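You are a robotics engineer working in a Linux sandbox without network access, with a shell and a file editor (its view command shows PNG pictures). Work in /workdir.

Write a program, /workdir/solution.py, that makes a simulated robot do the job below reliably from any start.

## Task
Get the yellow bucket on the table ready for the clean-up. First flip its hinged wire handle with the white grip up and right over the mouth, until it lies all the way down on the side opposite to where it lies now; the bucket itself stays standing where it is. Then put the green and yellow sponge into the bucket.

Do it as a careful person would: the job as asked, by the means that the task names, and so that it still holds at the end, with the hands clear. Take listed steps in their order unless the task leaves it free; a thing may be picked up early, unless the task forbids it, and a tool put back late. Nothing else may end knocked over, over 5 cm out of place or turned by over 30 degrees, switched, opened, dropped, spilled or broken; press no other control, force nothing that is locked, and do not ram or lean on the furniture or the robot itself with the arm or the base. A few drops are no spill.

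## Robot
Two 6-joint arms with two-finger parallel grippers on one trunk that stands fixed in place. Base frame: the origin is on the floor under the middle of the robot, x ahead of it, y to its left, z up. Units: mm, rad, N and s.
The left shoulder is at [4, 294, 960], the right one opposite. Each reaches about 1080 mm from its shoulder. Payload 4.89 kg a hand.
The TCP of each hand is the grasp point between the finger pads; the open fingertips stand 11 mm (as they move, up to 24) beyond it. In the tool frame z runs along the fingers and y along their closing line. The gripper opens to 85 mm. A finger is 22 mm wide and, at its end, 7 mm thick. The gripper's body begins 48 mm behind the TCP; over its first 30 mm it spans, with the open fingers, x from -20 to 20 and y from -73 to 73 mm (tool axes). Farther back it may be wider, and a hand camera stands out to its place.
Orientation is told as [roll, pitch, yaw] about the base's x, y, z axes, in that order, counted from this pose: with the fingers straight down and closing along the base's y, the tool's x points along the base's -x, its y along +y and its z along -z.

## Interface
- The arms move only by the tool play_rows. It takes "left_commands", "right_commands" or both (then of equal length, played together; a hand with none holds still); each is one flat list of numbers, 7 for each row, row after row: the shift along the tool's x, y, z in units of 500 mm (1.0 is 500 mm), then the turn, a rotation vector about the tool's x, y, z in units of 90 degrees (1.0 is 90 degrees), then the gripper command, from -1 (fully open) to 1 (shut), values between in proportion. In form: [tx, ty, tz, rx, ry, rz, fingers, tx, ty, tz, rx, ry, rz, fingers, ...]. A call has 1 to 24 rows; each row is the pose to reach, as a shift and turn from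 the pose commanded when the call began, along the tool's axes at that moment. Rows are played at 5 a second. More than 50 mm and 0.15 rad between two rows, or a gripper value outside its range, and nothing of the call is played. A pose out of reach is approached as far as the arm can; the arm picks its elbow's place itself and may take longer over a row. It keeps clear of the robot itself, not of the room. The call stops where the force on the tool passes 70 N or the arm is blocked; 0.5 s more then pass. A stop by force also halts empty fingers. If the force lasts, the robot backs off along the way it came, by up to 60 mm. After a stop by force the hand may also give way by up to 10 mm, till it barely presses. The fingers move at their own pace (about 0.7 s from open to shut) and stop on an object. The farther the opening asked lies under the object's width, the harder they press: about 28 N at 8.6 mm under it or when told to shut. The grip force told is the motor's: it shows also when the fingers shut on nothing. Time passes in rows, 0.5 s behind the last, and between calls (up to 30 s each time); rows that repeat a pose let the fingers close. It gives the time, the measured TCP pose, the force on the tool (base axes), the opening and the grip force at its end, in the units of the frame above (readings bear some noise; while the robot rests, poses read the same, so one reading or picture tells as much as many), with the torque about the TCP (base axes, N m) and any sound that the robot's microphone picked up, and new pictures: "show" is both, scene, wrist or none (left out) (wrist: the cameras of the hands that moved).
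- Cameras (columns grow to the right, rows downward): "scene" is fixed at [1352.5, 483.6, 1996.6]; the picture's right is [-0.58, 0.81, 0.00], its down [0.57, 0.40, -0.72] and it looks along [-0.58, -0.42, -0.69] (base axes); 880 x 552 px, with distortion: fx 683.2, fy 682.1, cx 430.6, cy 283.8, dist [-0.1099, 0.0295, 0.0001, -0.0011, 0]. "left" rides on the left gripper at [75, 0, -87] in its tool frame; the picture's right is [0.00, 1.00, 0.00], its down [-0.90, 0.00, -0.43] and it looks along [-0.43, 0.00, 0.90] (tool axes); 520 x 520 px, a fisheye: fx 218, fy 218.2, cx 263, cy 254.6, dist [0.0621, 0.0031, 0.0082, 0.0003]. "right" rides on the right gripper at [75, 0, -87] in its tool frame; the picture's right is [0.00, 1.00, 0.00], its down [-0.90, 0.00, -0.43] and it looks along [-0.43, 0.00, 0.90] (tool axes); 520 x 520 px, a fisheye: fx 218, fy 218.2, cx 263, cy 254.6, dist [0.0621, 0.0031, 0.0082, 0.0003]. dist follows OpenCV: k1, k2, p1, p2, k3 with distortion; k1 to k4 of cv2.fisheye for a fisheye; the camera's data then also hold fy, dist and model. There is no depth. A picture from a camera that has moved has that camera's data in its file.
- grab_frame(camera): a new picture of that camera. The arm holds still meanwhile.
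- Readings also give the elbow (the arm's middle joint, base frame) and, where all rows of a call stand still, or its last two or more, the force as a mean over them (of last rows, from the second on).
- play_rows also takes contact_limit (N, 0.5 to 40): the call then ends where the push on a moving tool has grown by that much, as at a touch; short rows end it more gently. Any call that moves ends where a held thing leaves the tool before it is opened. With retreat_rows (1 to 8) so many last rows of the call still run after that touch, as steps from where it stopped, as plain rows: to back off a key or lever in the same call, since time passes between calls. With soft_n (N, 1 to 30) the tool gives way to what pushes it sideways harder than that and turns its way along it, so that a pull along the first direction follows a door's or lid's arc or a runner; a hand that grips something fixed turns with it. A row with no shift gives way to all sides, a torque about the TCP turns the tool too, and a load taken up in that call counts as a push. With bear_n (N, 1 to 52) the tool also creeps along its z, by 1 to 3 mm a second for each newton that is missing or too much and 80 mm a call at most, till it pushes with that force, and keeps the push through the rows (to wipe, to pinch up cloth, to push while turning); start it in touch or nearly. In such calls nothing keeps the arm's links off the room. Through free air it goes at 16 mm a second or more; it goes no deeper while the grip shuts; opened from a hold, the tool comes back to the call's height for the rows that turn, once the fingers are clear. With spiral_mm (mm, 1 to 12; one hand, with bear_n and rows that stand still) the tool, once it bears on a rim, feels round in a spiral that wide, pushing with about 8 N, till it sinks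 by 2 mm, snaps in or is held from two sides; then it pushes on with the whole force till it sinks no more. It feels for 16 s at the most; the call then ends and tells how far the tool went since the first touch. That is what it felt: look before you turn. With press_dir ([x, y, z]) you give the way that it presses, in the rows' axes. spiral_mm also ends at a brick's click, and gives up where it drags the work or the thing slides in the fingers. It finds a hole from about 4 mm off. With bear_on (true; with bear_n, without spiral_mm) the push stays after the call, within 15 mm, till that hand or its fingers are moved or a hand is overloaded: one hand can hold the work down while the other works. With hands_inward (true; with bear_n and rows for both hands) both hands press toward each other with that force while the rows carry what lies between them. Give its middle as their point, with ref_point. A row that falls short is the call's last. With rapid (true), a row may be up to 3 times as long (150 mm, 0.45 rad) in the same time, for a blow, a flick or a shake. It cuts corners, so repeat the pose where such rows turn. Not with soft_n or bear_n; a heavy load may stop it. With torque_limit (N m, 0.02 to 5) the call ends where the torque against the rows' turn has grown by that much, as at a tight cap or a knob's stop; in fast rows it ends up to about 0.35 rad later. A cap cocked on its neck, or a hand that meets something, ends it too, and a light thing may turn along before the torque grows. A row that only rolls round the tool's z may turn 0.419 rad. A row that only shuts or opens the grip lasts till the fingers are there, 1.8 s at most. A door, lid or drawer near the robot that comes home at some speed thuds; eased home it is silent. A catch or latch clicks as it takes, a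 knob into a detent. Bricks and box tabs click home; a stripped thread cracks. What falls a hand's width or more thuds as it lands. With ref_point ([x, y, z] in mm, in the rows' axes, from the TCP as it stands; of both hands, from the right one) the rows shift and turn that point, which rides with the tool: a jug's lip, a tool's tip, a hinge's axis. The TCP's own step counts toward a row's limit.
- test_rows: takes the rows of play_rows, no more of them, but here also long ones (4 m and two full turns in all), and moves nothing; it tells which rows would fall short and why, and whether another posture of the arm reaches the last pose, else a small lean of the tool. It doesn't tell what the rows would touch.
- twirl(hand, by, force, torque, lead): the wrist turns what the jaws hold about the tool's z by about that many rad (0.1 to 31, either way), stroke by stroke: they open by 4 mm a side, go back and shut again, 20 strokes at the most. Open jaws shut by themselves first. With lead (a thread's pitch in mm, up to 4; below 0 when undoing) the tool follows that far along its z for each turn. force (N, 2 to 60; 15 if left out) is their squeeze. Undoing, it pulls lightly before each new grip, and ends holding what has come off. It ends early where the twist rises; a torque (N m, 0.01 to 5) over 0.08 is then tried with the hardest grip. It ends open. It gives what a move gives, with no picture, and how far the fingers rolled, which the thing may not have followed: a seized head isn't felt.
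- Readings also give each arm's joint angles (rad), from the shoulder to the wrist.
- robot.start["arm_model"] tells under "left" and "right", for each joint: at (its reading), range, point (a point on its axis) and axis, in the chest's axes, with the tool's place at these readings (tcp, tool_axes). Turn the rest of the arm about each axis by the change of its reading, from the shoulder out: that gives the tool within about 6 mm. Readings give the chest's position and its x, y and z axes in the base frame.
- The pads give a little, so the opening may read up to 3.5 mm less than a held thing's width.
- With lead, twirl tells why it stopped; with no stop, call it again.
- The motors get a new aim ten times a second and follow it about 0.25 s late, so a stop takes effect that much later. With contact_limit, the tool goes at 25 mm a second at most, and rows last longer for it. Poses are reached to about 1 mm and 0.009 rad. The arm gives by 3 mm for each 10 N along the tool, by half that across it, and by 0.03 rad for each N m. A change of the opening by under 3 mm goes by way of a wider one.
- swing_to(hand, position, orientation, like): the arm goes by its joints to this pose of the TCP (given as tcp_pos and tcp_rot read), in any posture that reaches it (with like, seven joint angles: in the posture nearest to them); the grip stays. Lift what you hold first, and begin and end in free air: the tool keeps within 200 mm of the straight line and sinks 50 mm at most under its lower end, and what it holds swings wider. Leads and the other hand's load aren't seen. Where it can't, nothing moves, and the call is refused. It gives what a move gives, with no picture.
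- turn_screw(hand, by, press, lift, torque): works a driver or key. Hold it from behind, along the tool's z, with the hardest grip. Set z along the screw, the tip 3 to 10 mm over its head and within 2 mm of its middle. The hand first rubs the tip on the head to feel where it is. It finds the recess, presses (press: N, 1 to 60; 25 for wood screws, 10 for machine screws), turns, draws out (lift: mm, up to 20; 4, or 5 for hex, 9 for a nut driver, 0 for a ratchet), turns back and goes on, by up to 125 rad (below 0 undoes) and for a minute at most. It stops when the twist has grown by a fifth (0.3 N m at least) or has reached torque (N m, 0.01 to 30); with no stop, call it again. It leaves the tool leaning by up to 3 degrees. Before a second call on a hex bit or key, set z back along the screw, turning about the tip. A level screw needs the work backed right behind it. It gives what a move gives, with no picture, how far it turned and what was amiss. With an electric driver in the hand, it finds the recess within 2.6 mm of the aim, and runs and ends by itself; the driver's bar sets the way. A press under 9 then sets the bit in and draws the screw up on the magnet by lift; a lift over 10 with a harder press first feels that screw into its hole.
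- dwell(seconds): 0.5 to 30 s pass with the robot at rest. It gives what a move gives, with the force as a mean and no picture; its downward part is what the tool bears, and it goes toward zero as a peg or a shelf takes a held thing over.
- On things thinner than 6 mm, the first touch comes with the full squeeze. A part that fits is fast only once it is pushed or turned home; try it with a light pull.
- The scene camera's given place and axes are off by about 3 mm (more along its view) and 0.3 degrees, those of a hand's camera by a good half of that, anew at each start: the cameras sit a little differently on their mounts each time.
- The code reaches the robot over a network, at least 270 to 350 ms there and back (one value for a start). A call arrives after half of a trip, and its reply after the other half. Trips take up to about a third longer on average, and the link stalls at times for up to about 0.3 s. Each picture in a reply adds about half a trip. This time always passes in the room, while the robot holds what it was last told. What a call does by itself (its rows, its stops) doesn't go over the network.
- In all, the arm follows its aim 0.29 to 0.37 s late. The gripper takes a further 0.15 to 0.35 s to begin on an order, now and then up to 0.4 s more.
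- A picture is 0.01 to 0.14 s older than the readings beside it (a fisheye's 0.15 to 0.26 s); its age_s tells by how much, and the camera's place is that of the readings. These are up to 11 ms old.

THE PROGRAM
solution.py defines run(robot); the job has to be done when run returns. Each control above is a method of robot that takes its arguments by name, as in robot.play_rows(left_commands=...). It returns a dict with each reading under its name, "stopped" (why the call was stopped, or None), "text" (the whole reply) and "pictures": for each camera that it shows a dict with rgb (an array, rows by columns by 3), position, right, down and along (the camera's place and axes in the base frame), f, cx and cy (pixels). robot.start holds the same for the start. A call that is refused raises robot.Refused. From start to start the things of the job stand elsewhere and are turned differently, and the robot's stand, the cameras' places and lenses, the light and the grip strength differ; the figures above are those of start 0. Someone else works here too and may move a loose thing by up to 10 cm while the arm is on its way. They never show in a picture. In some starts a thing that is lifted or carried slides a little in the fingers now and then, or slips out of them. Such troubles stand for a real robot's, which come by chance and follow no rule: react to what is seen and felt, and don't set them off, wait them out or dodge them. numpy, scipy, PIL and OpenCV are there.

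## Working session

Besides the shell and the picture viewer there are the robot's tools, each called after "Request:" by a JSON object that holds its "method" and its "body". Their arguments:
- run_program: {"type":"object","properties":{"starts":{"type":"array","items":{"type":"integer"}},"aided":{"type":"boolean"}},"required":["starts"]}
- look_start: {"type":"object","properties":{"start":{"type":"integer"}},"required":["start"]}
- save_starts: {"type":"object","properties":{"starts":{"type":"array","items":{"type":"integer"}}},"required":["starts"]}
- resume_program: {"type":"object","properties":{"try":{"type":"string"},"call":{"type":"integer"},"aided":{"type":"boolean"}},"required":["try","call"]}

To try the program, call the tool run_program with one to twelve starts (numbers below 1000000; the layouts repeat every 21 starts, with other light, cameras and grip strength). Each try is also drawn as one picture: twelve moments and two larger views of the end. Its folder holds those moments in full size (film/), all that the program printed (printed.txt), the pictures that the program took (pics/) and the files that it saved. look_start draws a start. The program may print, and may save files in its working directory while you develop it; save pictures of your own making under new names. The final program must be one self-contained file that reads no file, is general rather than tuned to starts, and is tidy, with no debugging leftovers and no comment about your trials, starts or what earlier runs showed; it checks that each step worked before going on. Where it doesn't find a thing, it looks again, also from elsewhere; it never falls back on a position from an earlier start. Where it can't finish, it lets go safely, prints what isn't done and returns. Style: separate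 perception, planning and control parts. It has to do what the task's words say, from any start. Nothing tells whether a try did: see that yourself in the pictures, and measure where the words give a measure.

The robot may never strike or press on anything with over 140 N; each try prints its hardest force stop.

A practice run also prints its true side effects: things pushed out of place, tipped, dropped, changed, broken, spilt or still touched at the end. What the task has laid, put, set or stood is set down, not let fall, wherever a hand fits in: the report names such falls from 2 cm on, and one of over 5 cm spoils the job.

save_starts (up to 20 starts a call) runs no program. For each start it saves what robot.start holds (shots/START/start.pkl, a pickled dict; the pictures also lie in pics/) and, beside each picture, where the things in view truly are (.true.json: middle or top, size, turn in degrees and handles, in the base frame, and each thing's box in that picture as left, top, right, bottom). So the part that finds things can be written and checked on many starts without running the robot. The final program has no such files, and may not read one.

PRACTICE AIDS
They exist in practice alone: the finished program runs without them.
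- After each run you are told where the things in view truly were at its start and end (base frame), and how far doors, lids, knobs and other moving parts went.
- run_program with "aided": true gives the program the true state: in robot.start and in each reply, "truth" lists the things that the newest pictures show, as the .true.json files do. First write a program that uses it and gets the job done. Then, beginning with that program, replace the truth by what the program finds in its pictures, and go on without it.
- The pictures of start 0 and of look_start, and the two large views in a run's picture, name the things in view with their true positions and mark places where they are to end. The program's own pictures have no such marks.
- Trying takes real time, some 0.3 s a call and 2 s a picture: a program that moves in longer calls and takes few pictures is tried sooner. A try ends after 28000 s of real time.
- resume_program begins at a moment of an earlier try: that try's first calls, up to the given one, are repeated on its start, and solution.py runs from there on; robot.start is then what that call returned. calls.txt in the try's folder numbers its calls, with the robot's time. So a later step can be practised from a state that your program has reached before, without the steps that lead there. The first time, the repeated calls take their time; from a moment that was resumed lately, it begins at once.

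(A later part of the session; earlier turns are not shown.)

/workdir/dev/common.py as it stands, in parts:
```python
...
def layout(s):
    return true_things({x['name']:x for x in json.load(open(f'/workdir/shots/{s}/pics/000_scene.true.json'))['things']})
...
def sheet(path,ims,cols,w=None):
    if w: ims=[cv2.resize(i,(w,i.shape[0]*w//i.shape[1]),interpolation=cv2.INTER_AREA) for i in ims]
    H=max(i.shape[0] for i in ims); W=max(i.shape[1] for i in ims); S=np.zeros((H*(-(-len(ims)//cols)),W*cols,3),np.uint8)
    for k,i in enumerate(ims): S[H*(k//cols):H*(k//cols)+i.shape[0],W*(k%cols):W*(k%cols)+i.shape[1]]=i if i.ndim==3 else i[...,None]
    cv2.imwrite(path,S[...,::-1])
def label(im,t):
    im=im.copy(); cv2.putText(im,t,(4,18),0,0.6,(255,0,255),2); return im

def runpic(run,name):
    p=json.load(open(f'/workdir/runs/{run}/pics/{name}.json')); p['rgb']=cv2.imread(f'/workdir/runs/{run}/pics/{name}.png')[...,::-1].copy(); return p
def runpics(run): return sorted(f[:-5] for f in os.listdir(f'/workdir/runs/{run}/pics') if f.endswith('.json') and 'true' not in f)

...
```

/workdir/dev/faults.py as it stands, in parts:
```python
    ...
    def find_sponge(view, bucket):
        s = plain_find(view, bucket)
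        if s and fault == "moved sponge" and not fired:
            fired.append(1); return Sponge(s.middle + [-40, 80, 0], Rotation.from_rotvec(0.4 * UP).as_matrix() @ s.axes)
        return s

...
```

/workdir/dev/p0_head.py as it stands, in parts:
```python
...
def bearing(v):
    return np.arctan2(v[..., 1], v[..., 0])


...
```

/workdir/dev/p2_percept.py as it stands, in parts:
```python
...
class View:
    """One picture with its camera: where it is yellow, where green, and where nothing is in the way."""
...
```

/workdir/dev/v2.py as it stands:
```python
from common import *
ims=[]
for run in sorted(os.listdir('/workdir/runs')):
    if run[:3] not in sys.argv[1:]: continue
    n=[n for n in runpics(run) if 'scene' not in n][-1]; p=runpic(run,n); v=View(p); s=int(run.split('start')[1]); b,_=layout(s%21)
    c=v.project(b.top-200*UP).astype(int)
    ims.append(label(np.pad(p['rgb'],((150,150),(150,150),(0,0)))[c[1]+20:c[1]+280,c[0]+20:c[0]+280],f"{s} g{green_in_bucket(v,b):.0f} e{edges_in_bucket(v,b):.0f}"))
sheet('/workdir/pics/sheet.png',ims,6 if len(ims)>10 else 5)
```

View /workdir/pics/sheet.png

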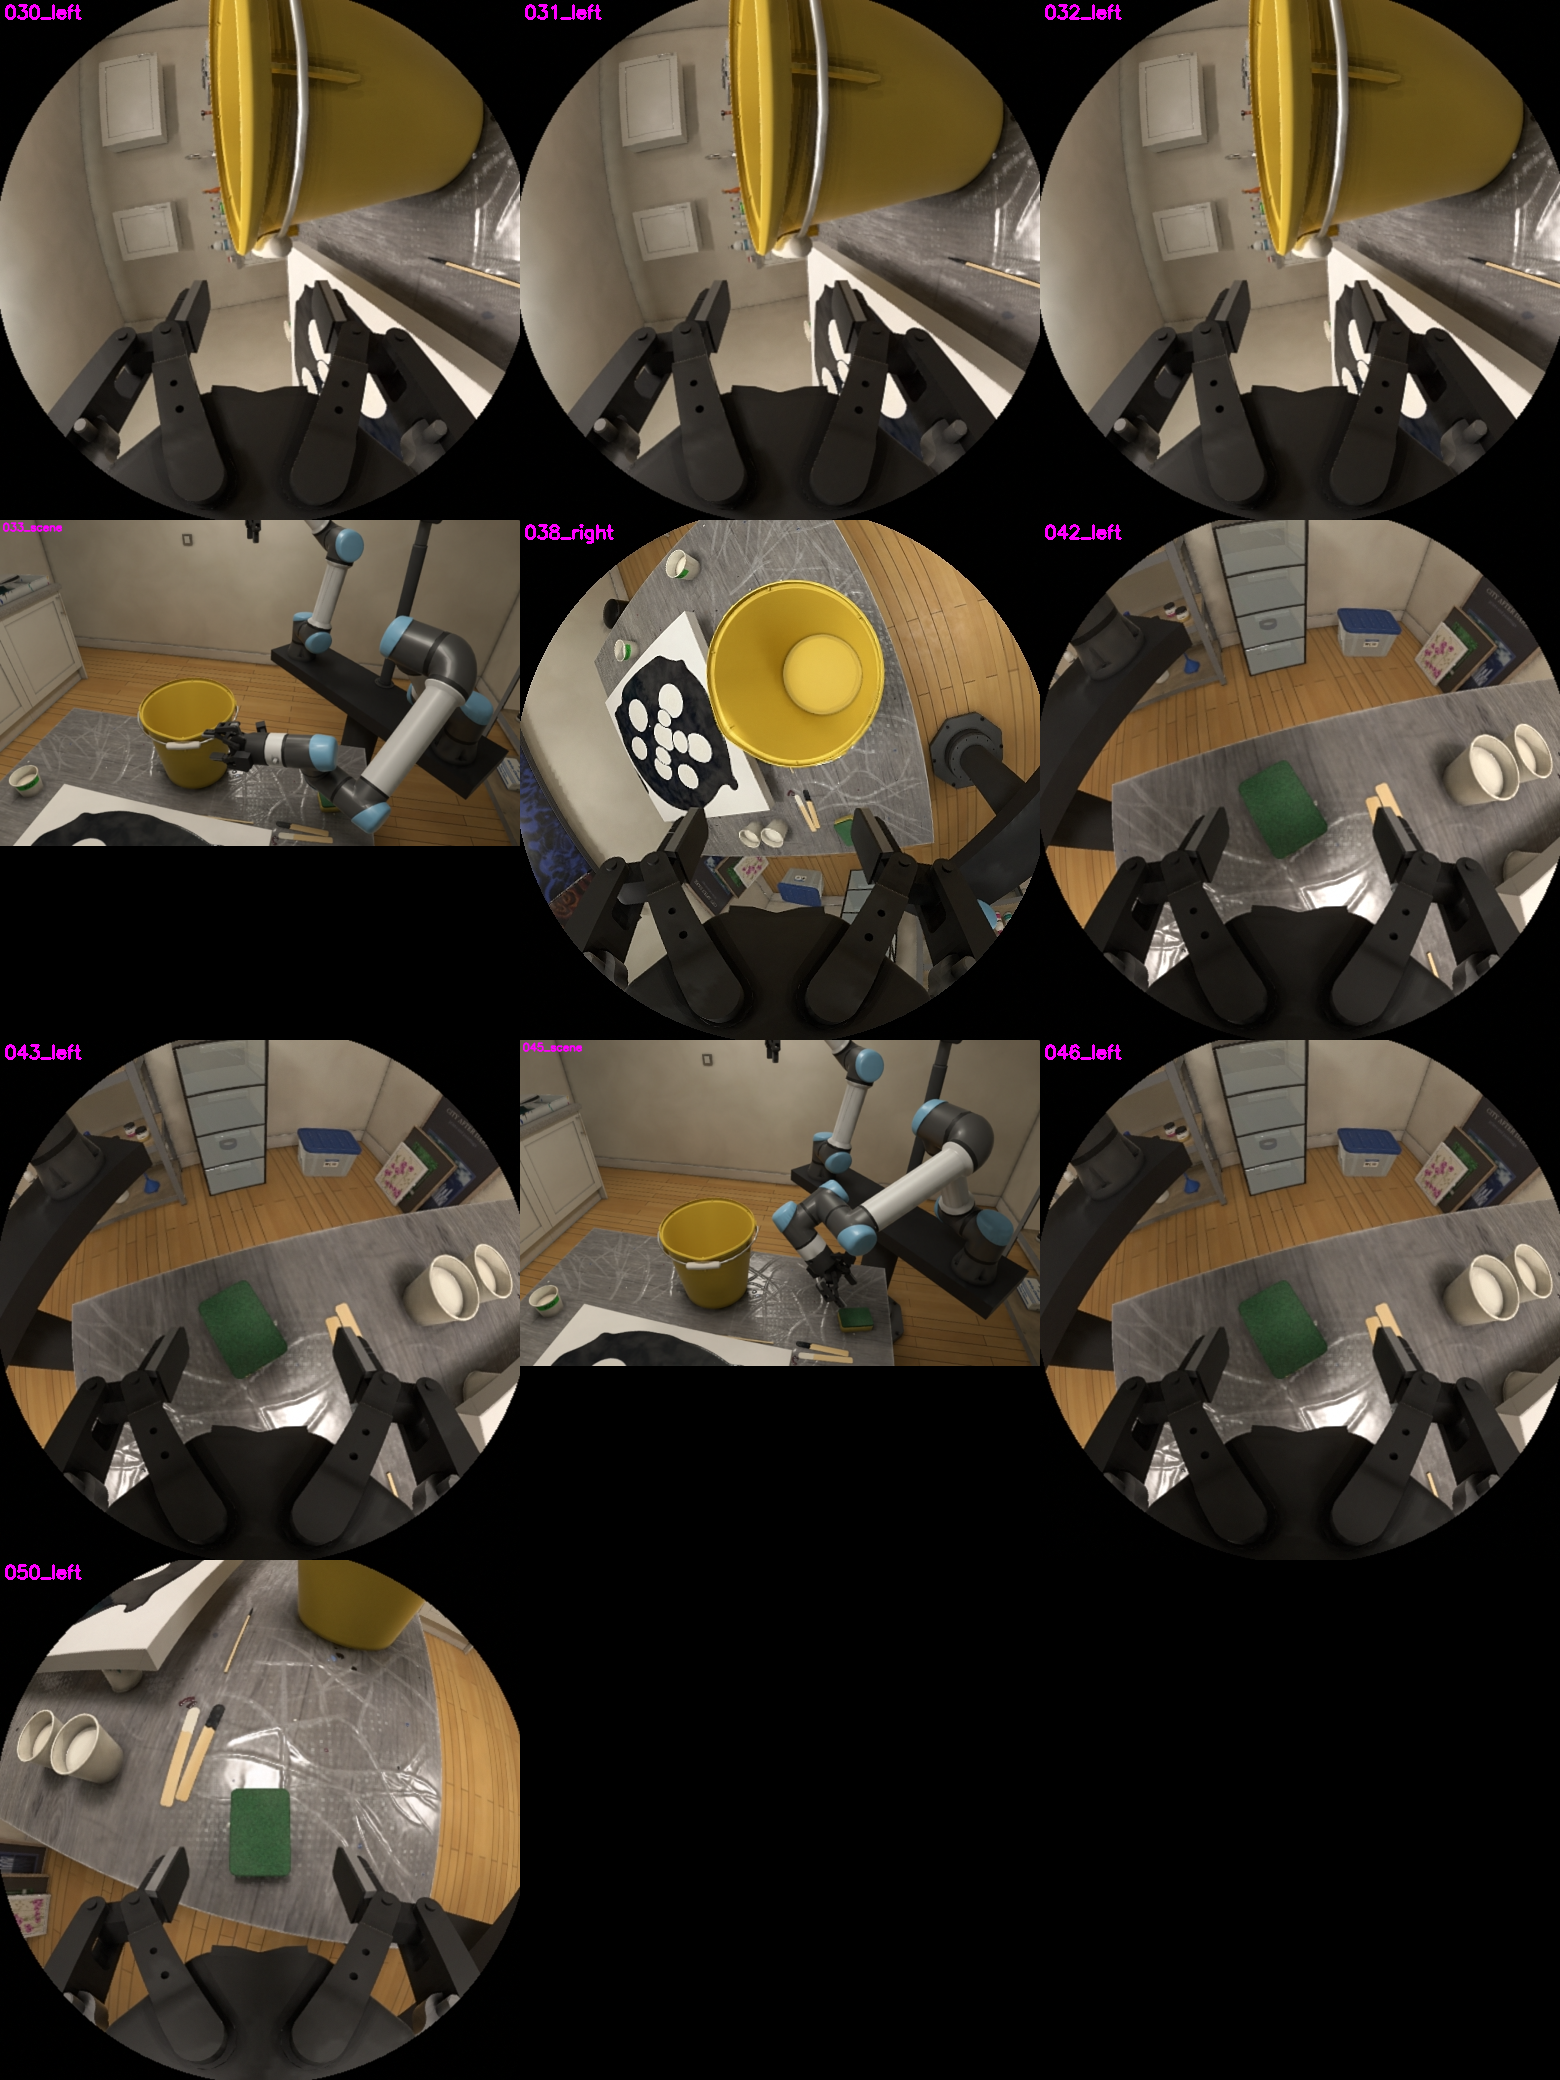

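Request:
{"method": "run_program", "body": {"starts": [400355,83088,307537,718214,740706,497905,382889,239733,148237,362312]}}

```text
start 400355: the program ran to its end; ended at 184 s after 68 calls; force stops 0; side effects: none; picture: runs/037_start400355/film.png
truly, at the start (base frame, mm): bucket handle middle [1012.0, -288.0, 1018.0], turned to 93.0 degrees (shut 93.0, open -93.0); sponge middle [653.0, 227.0, 796.0]; bucket middle [991.0, -157.0, 912.0], turned 9.0 degrees
truly, at the end (base frame, mm): bucket handle middle [970.0, -26.0, 1018.0], turned to -93.0 degrees (shut 93.0, open -93.0); sponge middle [989.0, -169.0, 831.0]; bucket middle [991.0, -157.0, 912.0], turned 9.0 degrees
truly, parts that move: bucket handle turns from 93 (shut) to -93 (open) degrees: 93 at the start, -93 to 93 on the way, -93 at the end
Done: flipping the handle.
Done: putting the sponge in.

start 83088: the program ran to its end; ended at 155 s after 61 calls; force stops 0; side effects: none; picture: runs/037_start83088/film.png
truly, at the start (base frame, mm): bucket handle middle [657.0, 130.0, 1018.0], turned to 93.0 degrees (shut 93.0, open -93.0); sponge middle [515.0, 200.0, 796.0]; bucket middle [752.0, 37.0, 912.0], turned -134.0 degrees
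truly, at the end (base frame, mm): bucket handle middle [847.0, -56.0, 1018.0], turned to -93.0 degrees (shut 93.0, open -93.0); sponge middle [729.0, 58.0, 831.0]; bucket middle [752.0, 37.0, 912.0], turned -134.0 degrees
truly, parts that move: bucket handle turns from 93 (shut) to -93 (open) degrees: 93 at the start, -93 to 93 on the way, -93 at the end
Done: flipping the handle.
Done: putting the sponge in.

start 307537: the program ran to its end; ended at 172 s after 69 calls; force stops 0; side effects: none; picture: runs/037_start307537/film.png
truly, at the start (base frame, mm): bucket handle middle [831.0, -3.0, 1018.0], turned to 93.0 degrees (shut 93.0, open -93.0); sponge middle [629.0, 213.0, 796.0]; bucket middle [845.0, -135.0, 912.0], turned -174.0 degrees
truly, at the end (base frame, mm): bucket handle middle [859.0, -267.0, 1018.0], turned to -93.0 degrees (shut 93.0, open -93.0); sponge middle [813.0, -156.0, 831.0]; bucket middle [845.0, -135.0, 912.0], turned -174.0 degrees
truly, parts that move: bucket handle turns from 93 (shut) to -93 (open) degrees: 93 at the start, -93 to 93 on the way, -93 at the end
Done: flipping the handle.
Done: putting the sponge in.

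start 718214: the program ran to its end; ended at 189 s after 71 calls; force stops 0; side effects: none; picture: runs/037_start718214/film.png
truly, at the start (base frame, mm): bucket handle middle [845.0, -315.0, 1018.0], turned to 93.0 degrees (shut 93.0, open -93.0); sponge middle [552.0, 173.0, 796.0]; bucket middle [938.0, -221.0, 912.0], turned -45.0 degrees
truly, at the end (base frame, mm): bucket handle middle [1033.0, -129.0, 1018.0], turned to -93.0 degrees (shut 93.0, open -93.0); sponge middle [913.0, -236.0, 831.0]; bucket middle [939.0, -222.0, 912.0], turned -45.0 degrees
truly, parts that move: bucket handle turns from 93 (shut) to -93 (open) degrees: 93 at the start, -93 to 93 on the way, -93 at the end
Done: flipping the handle.
Done: putting the sponge in.

start 740706: the program ran to its end; ended at 184 s after 71 calls; force stops 0; side effects: none; picture: runs/037_start740706/film.png
truly, at the start (base frame, mm): bucket handle middle [1100.0, -349.0, 1018.0], turned to 93.0 degrees (shut 93.0, open -93.0); sponge middle [448.0, 104.0, 796.0]; bucket middle [1025.0, -239.0, 912.0], turned 34.0 degrees
truly, at the end (base frame, mm): bucket handle middle [950.0, -130.0, 1018.0], turned to -93.0 degrees (shut 93.0, open -93.0); sponge middle [1045.0, -253.0, 831.0]; bucket middle [1025.0, -239.0, 912.0], turned 34.0 degrees
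truly, parts that move: bucket handle turns from 93 (shut) to -93 (open) degrees: 93 at the start, -93 to 93 on the way, -93 at the end
Done: flipping the handle.
Done: putting the sponge in.

start 497905: the program ran to its end; ended at 156 s after 62 calls; force stops 0; side effects: none; picture: runs/037_start497905/film.png
truly, at the start (base frame, mm): bucket handle middle [837.0, -224.0, 1018.0], turned to 93.0 degrees (shut 93.0, open -93.0); sponge middle [716.0, 105.0, 796.0]; bucket middle [910.0, -113.0, 912.0], turned -34.0 degrees
truly, at the end (base frame, mm): bucket handle middle [985.0, -3.0, 1018.0], turned to -93.0 degrees (shut 93.0, open -93.0); bucket middle [910.0, -112.0, 912.0], turned -34.0 degrees
truly, parts that move: bucket handle turns from 93 (shut) to -93 (open) degrees: 93 at the start, -93 to 93 on the way, -93 at the end
Done: flipping the handle.
Done: putting the sponge in.

start 382889: the program ran to its end; ended at 155 s after 62 calls; force stops 0; side effects: none; picture: runs/037_start382889/film.png
truly, at the start (base frame, mm): bucket handle middle [762.0, -71.0, 1018.0], turned to 93.0 degrees (shut 93.0, open -93.0); sponge middle [426.0, 433.0, 796.0]; bucket middle [850.0, 29.0, 912.0], turned -42.0 degrees
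truly, at the end (base frame, mm): bucket handle middle [938.0, 128.0, 1018.0], turned to -93.0 degrees (shut 93.0, open -93.0); sponge middle [828.0, 34.0, 831.0]; bucket middle [850.0, 29.0, 912.0], turned -42.0 degrees
truly, parts that move: bucket handle turns from 93 (shut) to -93 (open) degrees: 93 at the start, -93 to 93 on the way, -93 at the end
Done: flipping the handle.
Done: putting the sponge in.

start 239733: the program ran to its end; ended at 179 s after 71 calls; force stops 0; side effects: none; picture: runs/037_start239733/film.png
truly, at the start (base frame, mm): bucket handle middle [1009.0, -120.0, 1018.0], turned to 93.0 degrees (shut 93.0, open -93.0); sponge middle [660.0, 111.0, 796.0]; bucket middle [909.0, -33.0, 912.0], turned 49.0 degrees
truly, at the end (base frame, mm): bucket handle middle [808.0, 54.0, 1018.0], turned to -93.0 degrees (shut 93.0, open -93.0); sponge middle [895.0, -51.0, 831.0]; bucket middle [909.0, -33.0, 912.0], turned 49.0 degrees
truly, parts that move: bucket handle turns from 93 (shut) to -93 (open) degrees: 93 at the start, -93 to 93 on the way, -93 at the end
Done: flipping the handle.
Done: putting the sponge in.

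start 148237: the program ran to its end; ended at 166 s after 66 calls; force stops 0; side effects: none; picture: runs/037_start148237/film.png
truly, at the start (base frame, mm): bucket handle middle [710.0, 25.0, 1018.0], turned to 93.0 degrees (shut 93.0, open -93.0); sponge middle [341.0, 241.0, 796.0]; bucket middle [829.0, -33.0, 912.0], turned -116.0 degrees
truly, at the end (base frame, mm): bucket handle middle [949.0, -91.0, 1018.0], turned to -93.0 degrees (shut 93.0, open -93.0); sponge middle [834.0, -58.0, 831.0]; bucket middle [830.0, -33.0, 912.0], turned -116.0 degrees
truly, parts that move: bucket handle turns from 93 (shut) to -93 (open) degrees: 93 at the start, -93 to 93 on the way, -93 at the end
Done: flipping the handle.
Done: putting the sponge in.

start 362312: the program ran to its end; ended at 182 s after 68 calls; force stops 0; side effects: none; picture: runs/037_start362312/film.png
truly, at the start (base frame, mm): bucket handle middle [780.0, -52.0, 1018.0], turned to 93.0 degrees (shut 93.0, open -93.0); sponge middle [605.0, 175.0, 796.0]; bucket middle [905.0, -96.0, 912.0], turned -109.0 degrees
truly, at the end (base frame, mm): bucket handle middle [1031.0, -138.0, 1018.0], turned to -93.0 degrees (shut 93.0, open -93.0); sponge middle [870.0, -101.0, 831.0]; bucket middle [906.0, -95.0, 912.0], turned -109.0 degrees
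truly, parts that move: bucket handle turns from 93 (shut) to -93 (open) degrees: 93 at the start, -93 to 93 on the way, -93 at the end
Done: flipping the handle.
Done: putting the sponge in.
```

```bash
cd /workdir; python dev/v2.py 037; md5sum solution.py dev/solution_v4.py
```

```text
31b17b1b27e61a33c4ae49b689782bef  solution.py
31b17b1b27e61a33c4ae49b689782bef  dev/solution_v4.py
```

View /workdir/pics/sheet.png

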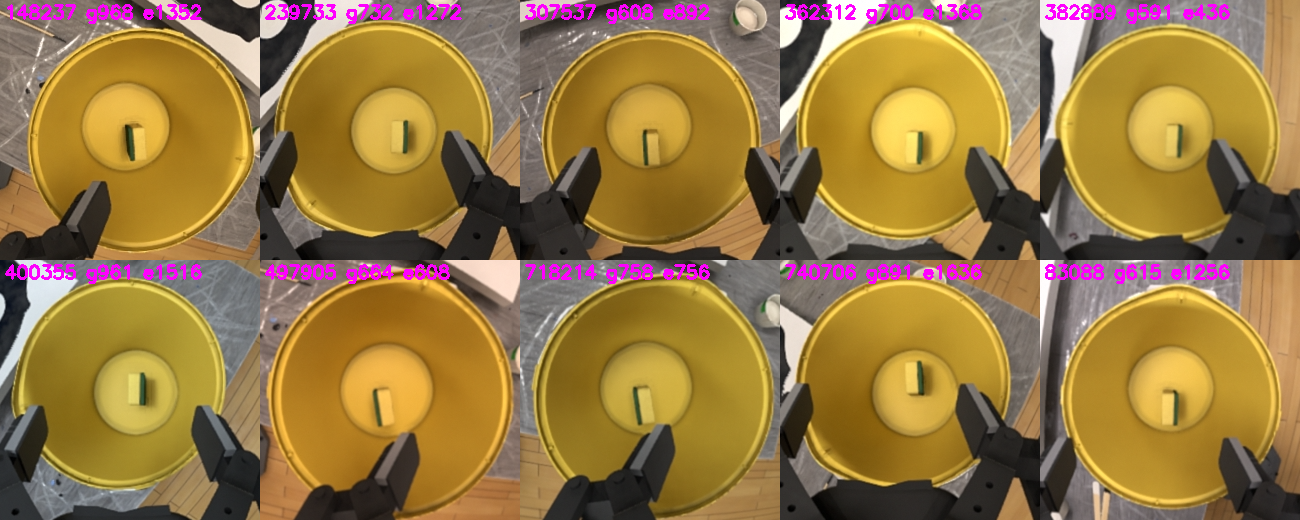

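View /workdir/runs/037_start362312/film.png

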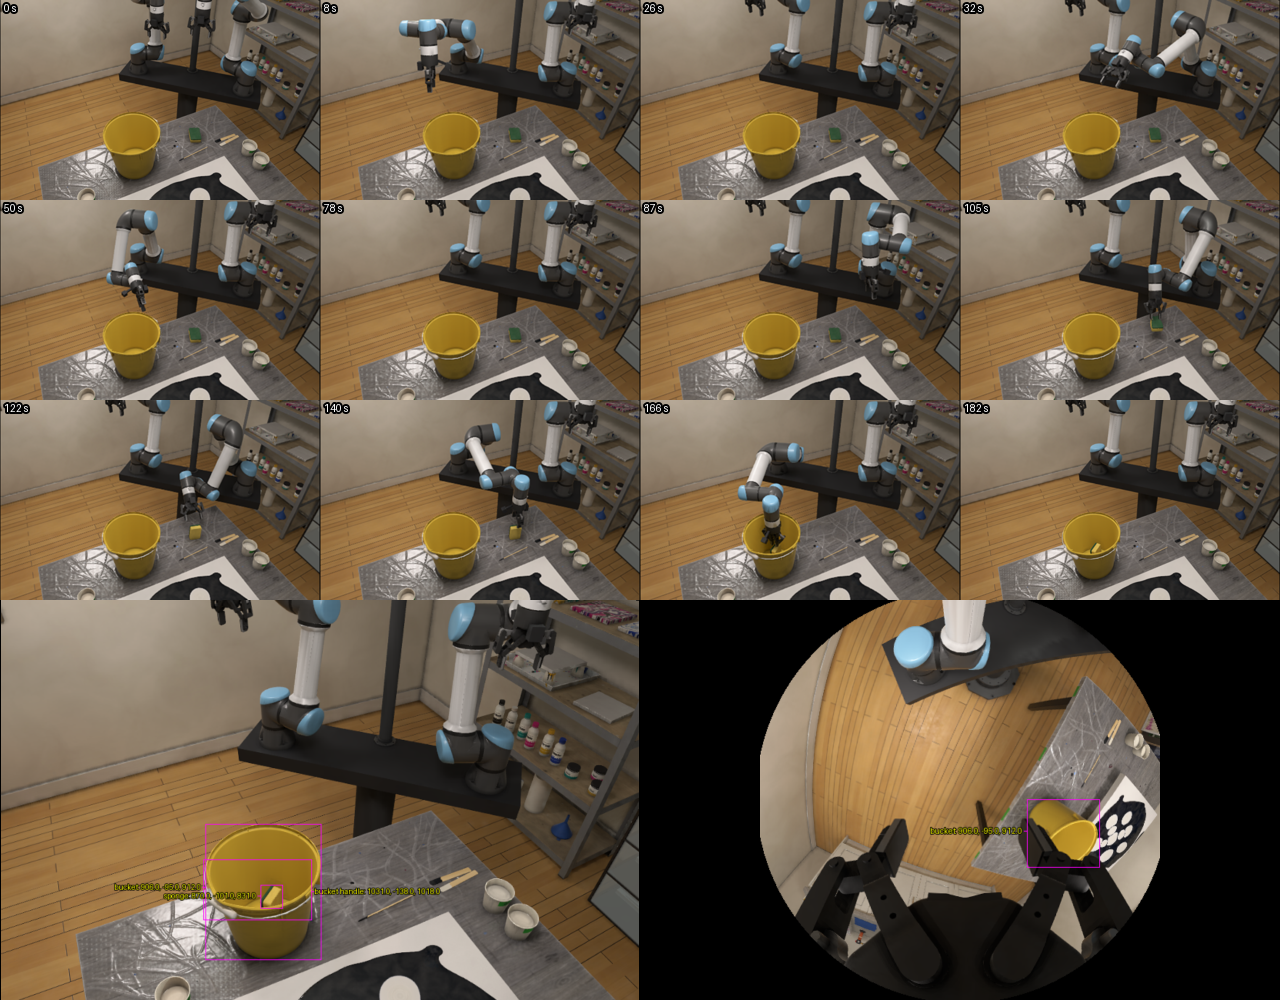

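Request:
{"method": "run_program", "body": {"starts": [1001,2468,13579,24680,86420,97531,111213,424242,505050,616161,787878,999983]}}

```text
start 1001: the program ran to its end; ended at 166 s after 65 calls; force stops 0; side effects: none; picture: runs/038_start1001/film.png
truly, at the start (base frame, mm): bucket handle middle [845.0, -315.0, 1018.0], turned to 93.0 degrees (shut 93.0, open -93.0); sponge middle [552.0, 173.0, 796.0]; bucket middle [938.0, -221.0, 912.0], turned -45.0 degrees
truly, at the end (base frame, mm): bucket handle middle [1033.0, -129.0, 1018.0], turned to -93.0 degrees (shut 93.0, open -93.0); sponge middle [915.0, -237.0, 831.0]; bucket middle [939.0, -222.0, 912.0], turned -45.0 degrees
truly, parts that move: bucket handle turns from 93 (shut) to -93 (open) degrees: 93 at the start, -93 to 93 on the way, -93 at the end
Done: flipping the handle.
Done: putting the sponge in.

start 2468: the program ran to its end; ended at 185 s after 69 calls; force stops 0; side effects: none; picture: runs/038_start2468/film.png
truly, at the start (base frame, mm): bucket handle middle [1012.0, -288.0, 1018.0], turned to 93.0 degrees (shut 93.0, open -93.0); sponge middle [653.0, 227.0, 796.0]; bucket middle [991.0, -157.0, 912.0], turned 9.0 degrees
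truly, at the end (base frame, mm): bucket handle middle [970.0, -26.0, 1018.0], turned to -93.0 degrees (shut 93.0, open -93.0); sponge middle [993.0, -168.0, 831.0]; bucket middle [991.0, -157.0, 912.0], turned 9.0 degrees
truly, parts that move: bucket handle turns from 93 (shut) to -93 (open) degrees: 93 at the start, -93 to 93 on the way, -93 at the end
Done: flipping the handle.
Done: putting the sponge in.

start 13579: the program ran to its end; ended at 174 s after 66 calls; force stops 0; side effects: none; picture: runs/038_start13579/film.png
truly, at the start (base frame, mm): bucket handle middle [831.0, -3.0, 1018.0], turned to 93.0 degrees (shut 93.0, open -93.0); sponge middle [629.0, 213.0, 796.0]; bucket middle [845.0, -135.0, 912.0], turned -174.0 degrees
truly, at the end (base frame, mm): bucket handle middle [859.0, -267.0, 1018.0], turned to -93.0 degrees (shut 93.0, open -93.0); sponge middle [818.0, -154.0, 831.0]; bucket middle [845.0, -135.0, 912.0], turned -174.0 degrees
truly, parts that move: bucket handle turns from 93 (shut) to -93 (open) degrees: 93 at the start, -93 to 93 on the way, -93 at the end
Done: flipping the handle.
Done: putting the sponge in.

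start 24680: the program ran to its end; ended at 152 s after 60 calls; force stops 0; side effects: none; picture: runs/038_start24680/film.png
truly, at the start (base frame, mm): bucket handle middle [862.0, -21.0, 1018.0], turned to 93.0 degrees (shut 93.0, open -93.0); sponge middle [561.0, 192.0, 796.0]; bucket middle [809.0, -143.0, 912.0], turned 157.0 degrees
truly, at the end (base frame, mm): bucket handle middle [756.0, -262.0, 1018.0], turned to -93.0 degrees (shut 93.0, open -93.0); sponge middle [797.0, -156.0, 831.0]; bucket middle [809.0, -141.0, 912.0], turned 156.0 degrees
truly, parts that move: bucket handle turns from 93 (shut) to -93 (open) degrees: 93 at the start, -93 to 93 on the way, -93 at the end
Done: flipping the handle.
Done: putting the sponge in.

start 86420: the program ran to its end; ended at 156 s after 63 calls; force stops 0; side effects: none; picture: runs/038_start86420/film.png
truly, at the start (base frame, mm): bucket handle middle [862.0, -21.0, 1018.0], turned to 93.0 degrees (shut 93.0, open -93.0); sponge middle [561.0, 192.0, 796.0]; bucket middle [809.0, -143.0, 912.0], turned 157.0 degrees
truly, at the end (base frame, mm): bucket handle middle [756.0, -263.0, 1018.0], turned to -93.0 degrees (shut 93.0, open -93.0); sponge middle [804.0, -156.0, 831.0]; bucket middle [810.0, -141.0, 912.0], turned 156.0 degrees
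truly, parts that move: bucket handle turns from 93 (shut) to -93 (open) degrees: 93 at the start, -93 to 93 on the way, -93 at the end
Done: flipping the handle.
Done: putting the sponge in.

start 97531: the program ran to its end; ended at 173 s after 66 calls; force stops 0; side effects: none; picture: runs/038_start97531/film.png
truly, at the start (base frame, mm): bucket handle middle [1001.0, -363.0, 1018.0], turned to 93.0 degrees (shut 93.0, open -93.0); sponge middle [646.0, -31.0, 796.0]; bucket middle [904.0, -273.0, 912.0], turned 47.0 degrees
truly, at the end (base frame, mm): bucket handle middle [806.0, -184.0, 1018.0], turned to -93.0 degrees (shut 93.0, open -93.0); sponge middle [874.0, -288.0, 831.0]; bucket middle [904.0, -273.0, 912.0], turned 48.0 degrees
truly, parts that move: bucket handle turns from 93 (shut) to -93 (open) degrees: 93 at the start, -93 to 93 on the way, -93 at the end
Done: flipping the handle.
Setback: the sponge is not seen where it was.
Done: putting the sponge in.

start 111213: the program ran to its end; ended at 184 s after 71 calls; force stops 0; side effects: none; picture: runs/038_start111213/film.png
truly, at the start (base frame, mm): bucket handle middle [1008.0, -121.0, 1018.0], turned to 93.0 degrees (shut 93.0, open -93.0); sponge middle [660.0, 110.0, 796.0]; bucket middle [909.0, -33.0, 912.0], turned 49.0 degrees
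truly, at the end (base frame, mm): bucket handle middle [808.0, 54.0, 1018.0], turned to -93.0 degrees (shut 93.0, open -93.0); sponge middle [907.0, -46.0, 831.0]; bucket middle [908.0, -33.0, 912.0], turned 49.0 degrees
truly, parts that move: bucket handle turns from 93 (shut) to -93 (open) degrees: 93 at the start, -93 to 93 on the way, -93 at the end
Done: flipping the handle.
Done: putting the sponge in.

start 424242: the program ran to its end; ended at 159 s after 64 calls; force stops 0; side effects: none; picture: runs/038_start424242/film.png
truly, at the start (base frame, mm): bucket handle middle [930.0, -232.0, 1018.0], turned to 93.0 degrees (shut 93.0, open -93.0); sponge middle [500.0, 244.0, 796.0]; bucket middle [838.0, -136.0, 912.0], turned 44.0 degrees
truly, at the end (base frame, mm): bucket handle middle [746.0, -43.0, 1018.0], turned to -93.0 degrees (shut 93.0, open -93.0); sponge middle [805.0, -156.0, 831.0]; bucket middle [839.0, -137.0, 912.0], turned 45.0 degrees
truly, parts that move: bucket handle turns from 93 (shut) to -93 (open) degrees: 93 at the start, -93 to 93 on the way, -93 at the end
Done: flipping the handle.
Done: putting the sponge in.

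start 505050: the program ran to its end; ended at 164 s after 64 calls; force stops 0; side effects: none; picture: runs/038_start505050/film.png
truly, at the start (base frame, mm): bucket handle middle [930.0, -232.0, 1018.0], turned to 93.0 degrees (shut 93.0, open -93.0); sponge middle [500.0, 244.0, 796.0]; bucket middle [838.0, -136.0, 912.0], turned 44.0 degrees
truly, at the end (base frame, mm): bucket handle middle [746.0, -42.0, 1018.0], turned to -93.0 degrees (shut 93.0, open -93.0); sponge middle [800.0, -157.0, 831.0]; bucket middle [839.0, -137.0, 912.0], turned 44.0 degrees
truly, parts that move: bucket handle turns from 93 (shut) to -93 (open) degrees: 93 at the start, -93 to 93 on the way, -93 at the end
Done: flipping the handle.
Done: putting the sponge in.

start 616161: the program ran to its end; ended at 148 s after 60 calls; force stops 0; side effects: none; picture: runs/038_start616161/film.png
truly, at the start (base frame, mm): bucket handle middle [930.0, -232.0, 1018.0], turned to 93.0 degrees (shut 93.0, open -93.0); sponge middle [500.0, 244.0, 796.0]; bucket middle [838.0, -136.0, 912.0], turned 44.0 degrees
truly, at the end (base frame, mm): bucket handle middle [746.0, -41.0, 1018.0], turned to -93.0 degrees (shut 93.0, open -93.0); sponge middle [806.0, -157.0, 831.0]; bucket middle [838.0, -136.0, 912.0], turned 44.0 degrees
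truly, parts that move: bucket handle turns from 93 (shut) to -93 (open) degrees: 93 at the start, -93 to 93 on the way, -93 at the end
Done: flipping the handle.
Done: putting the sponge in.

start 787878: the program ran to its end; ended at 163 s after 65 calls; force stops 0; side effects: none; picture: runs/038_start787878/film.png
truly, at the start (base frame, mm): bucket handle middle [930.0, -232.0, 1018.0], turned to 93.0 degrees (shut 93.0, open -93.0); sponge middle [500.0, 244.0, 796.0]; bucket middle [838.0, -136.0, 912.0], turned 44.0 degrees
truly, at the end (base frame, mm): bucket handle middle [746.0, -40.0, 1018.0], turned to -93.0 degrees (shut 93.0, open -93.0); sponge middle [812.0, -153.0, 831.0]; bucket middle [838.0, -136.0, 912.0], turned 44.0 degrees
truly, parts that move: bucket handle turns from 93 (shut) to -93 (open) degrees: 93 at the start, -93 to 93 on the way, -93 at the end
Done: flipping the handle.
Done: putting the sponge in.

start 999983: the program ran to its end; ended at 153 s after 61 calls; force stops 0; side effects: none; picture: runs/038_start999983/film.png
truly, at the start (base frame, mm): bucket handle middle [862.0, -21.0, 1018.0], turned to 93.0 degrees (shut 93.0, open -93.0); sponge middle [561.0, 192.0, 796.0]; bucket middle [809.0, -143.0, 912.0], turned 157.0 degrees
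truly, at the end (base frame, mm): bucket handle middle [756.0, -264.0, 1018.0], turned to -93.0 degrees (shut 93.0, open -93.0); sponge middle [799.0, -155.0, 831.0]; bucket middle [809.0, -142.0, 912.0], turned 156.0 degrees
truly, parts that move: bucket handle turns from 93 (shut) to -93 (open) degrees: 93 at the start, -93 to 93 on the way, -93 at the end
Done: flipping the handle.
Done: putting the sponge in.
```

```bash
cd /workdir/dev; python - <<'E'
from common import *
run='038_start97531'
b,sp=layout(97531%21); print('true',sp.middle,np.degrees(bearing(sp.axes[:,0])))
ims=[]
for n in runpics(run):
    if int(n[:3])>=24:
        p=runpic(run,n); s=find_sponge(View(p),b); print(n,s and (s.middle,s.upright_axis,np.degrees(bearing(s.axes[:,(s.upright_axis+1)%3])).round()))
        ims.append(label(p['rgb'],n))
sheet('/workdir/pics/sheet.png',ims[:15],5,320)
E
```

```text
true [646. -31. 796.] -90.0
026_right (array([658.3, -39.6, 796. ]), 2, np.float64(3.0))
027_right (array([659. , -39.9, 796. ]), 2, np.float64(1.0))
028_right (array([659.1, -39.7, 796. ]), 2, np.float64(1.0))
029_right (array([659. , -39.6, 796. ]), 2, np.float64(1.0))
036_left (array([645.2, -32.5, 796. ]), 2, np.float64(92.0))
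037_left (array([644.8, -31.6, 796. ]), 2, np.float64(89.0))
039_left (array([644.8, -32.3, 796. ]), 2, np.float64(91.0))
045_right (array([650.1, -29.8, 796. ]), 2, np.float64(89.0))
049_right (array([649.3, -28.8, 796. ]), 2, np.float64(91.0))
060_right (array([696.7, -37.1, 826. ]), 0, np.float64(-104.0))
061_right (array([696.4, -37.8, 826. ]), 0, np.float64(-104.0))
064_right (array([685. , -34.6, 826. ]), 0, np.float64(-105.0))
067_right (array([685.3, -34.5, 826. ]), 0, np.float64(-105.0))
072_right None
082_right None
083_right None
```

View /workdir/pics/sheet.png

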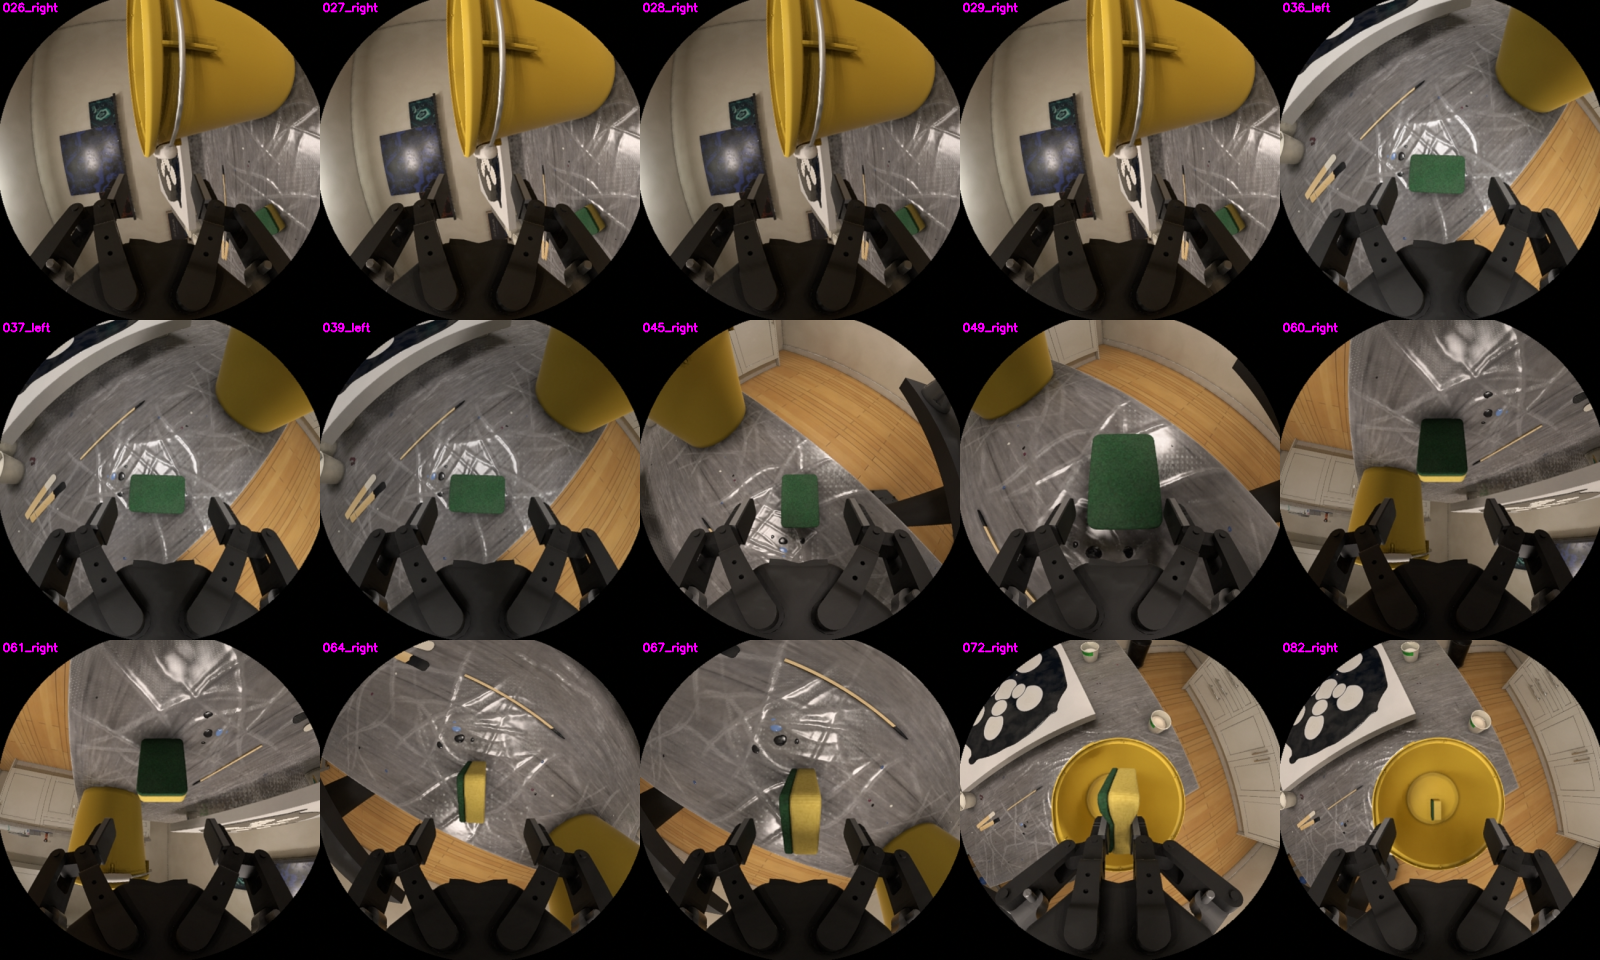

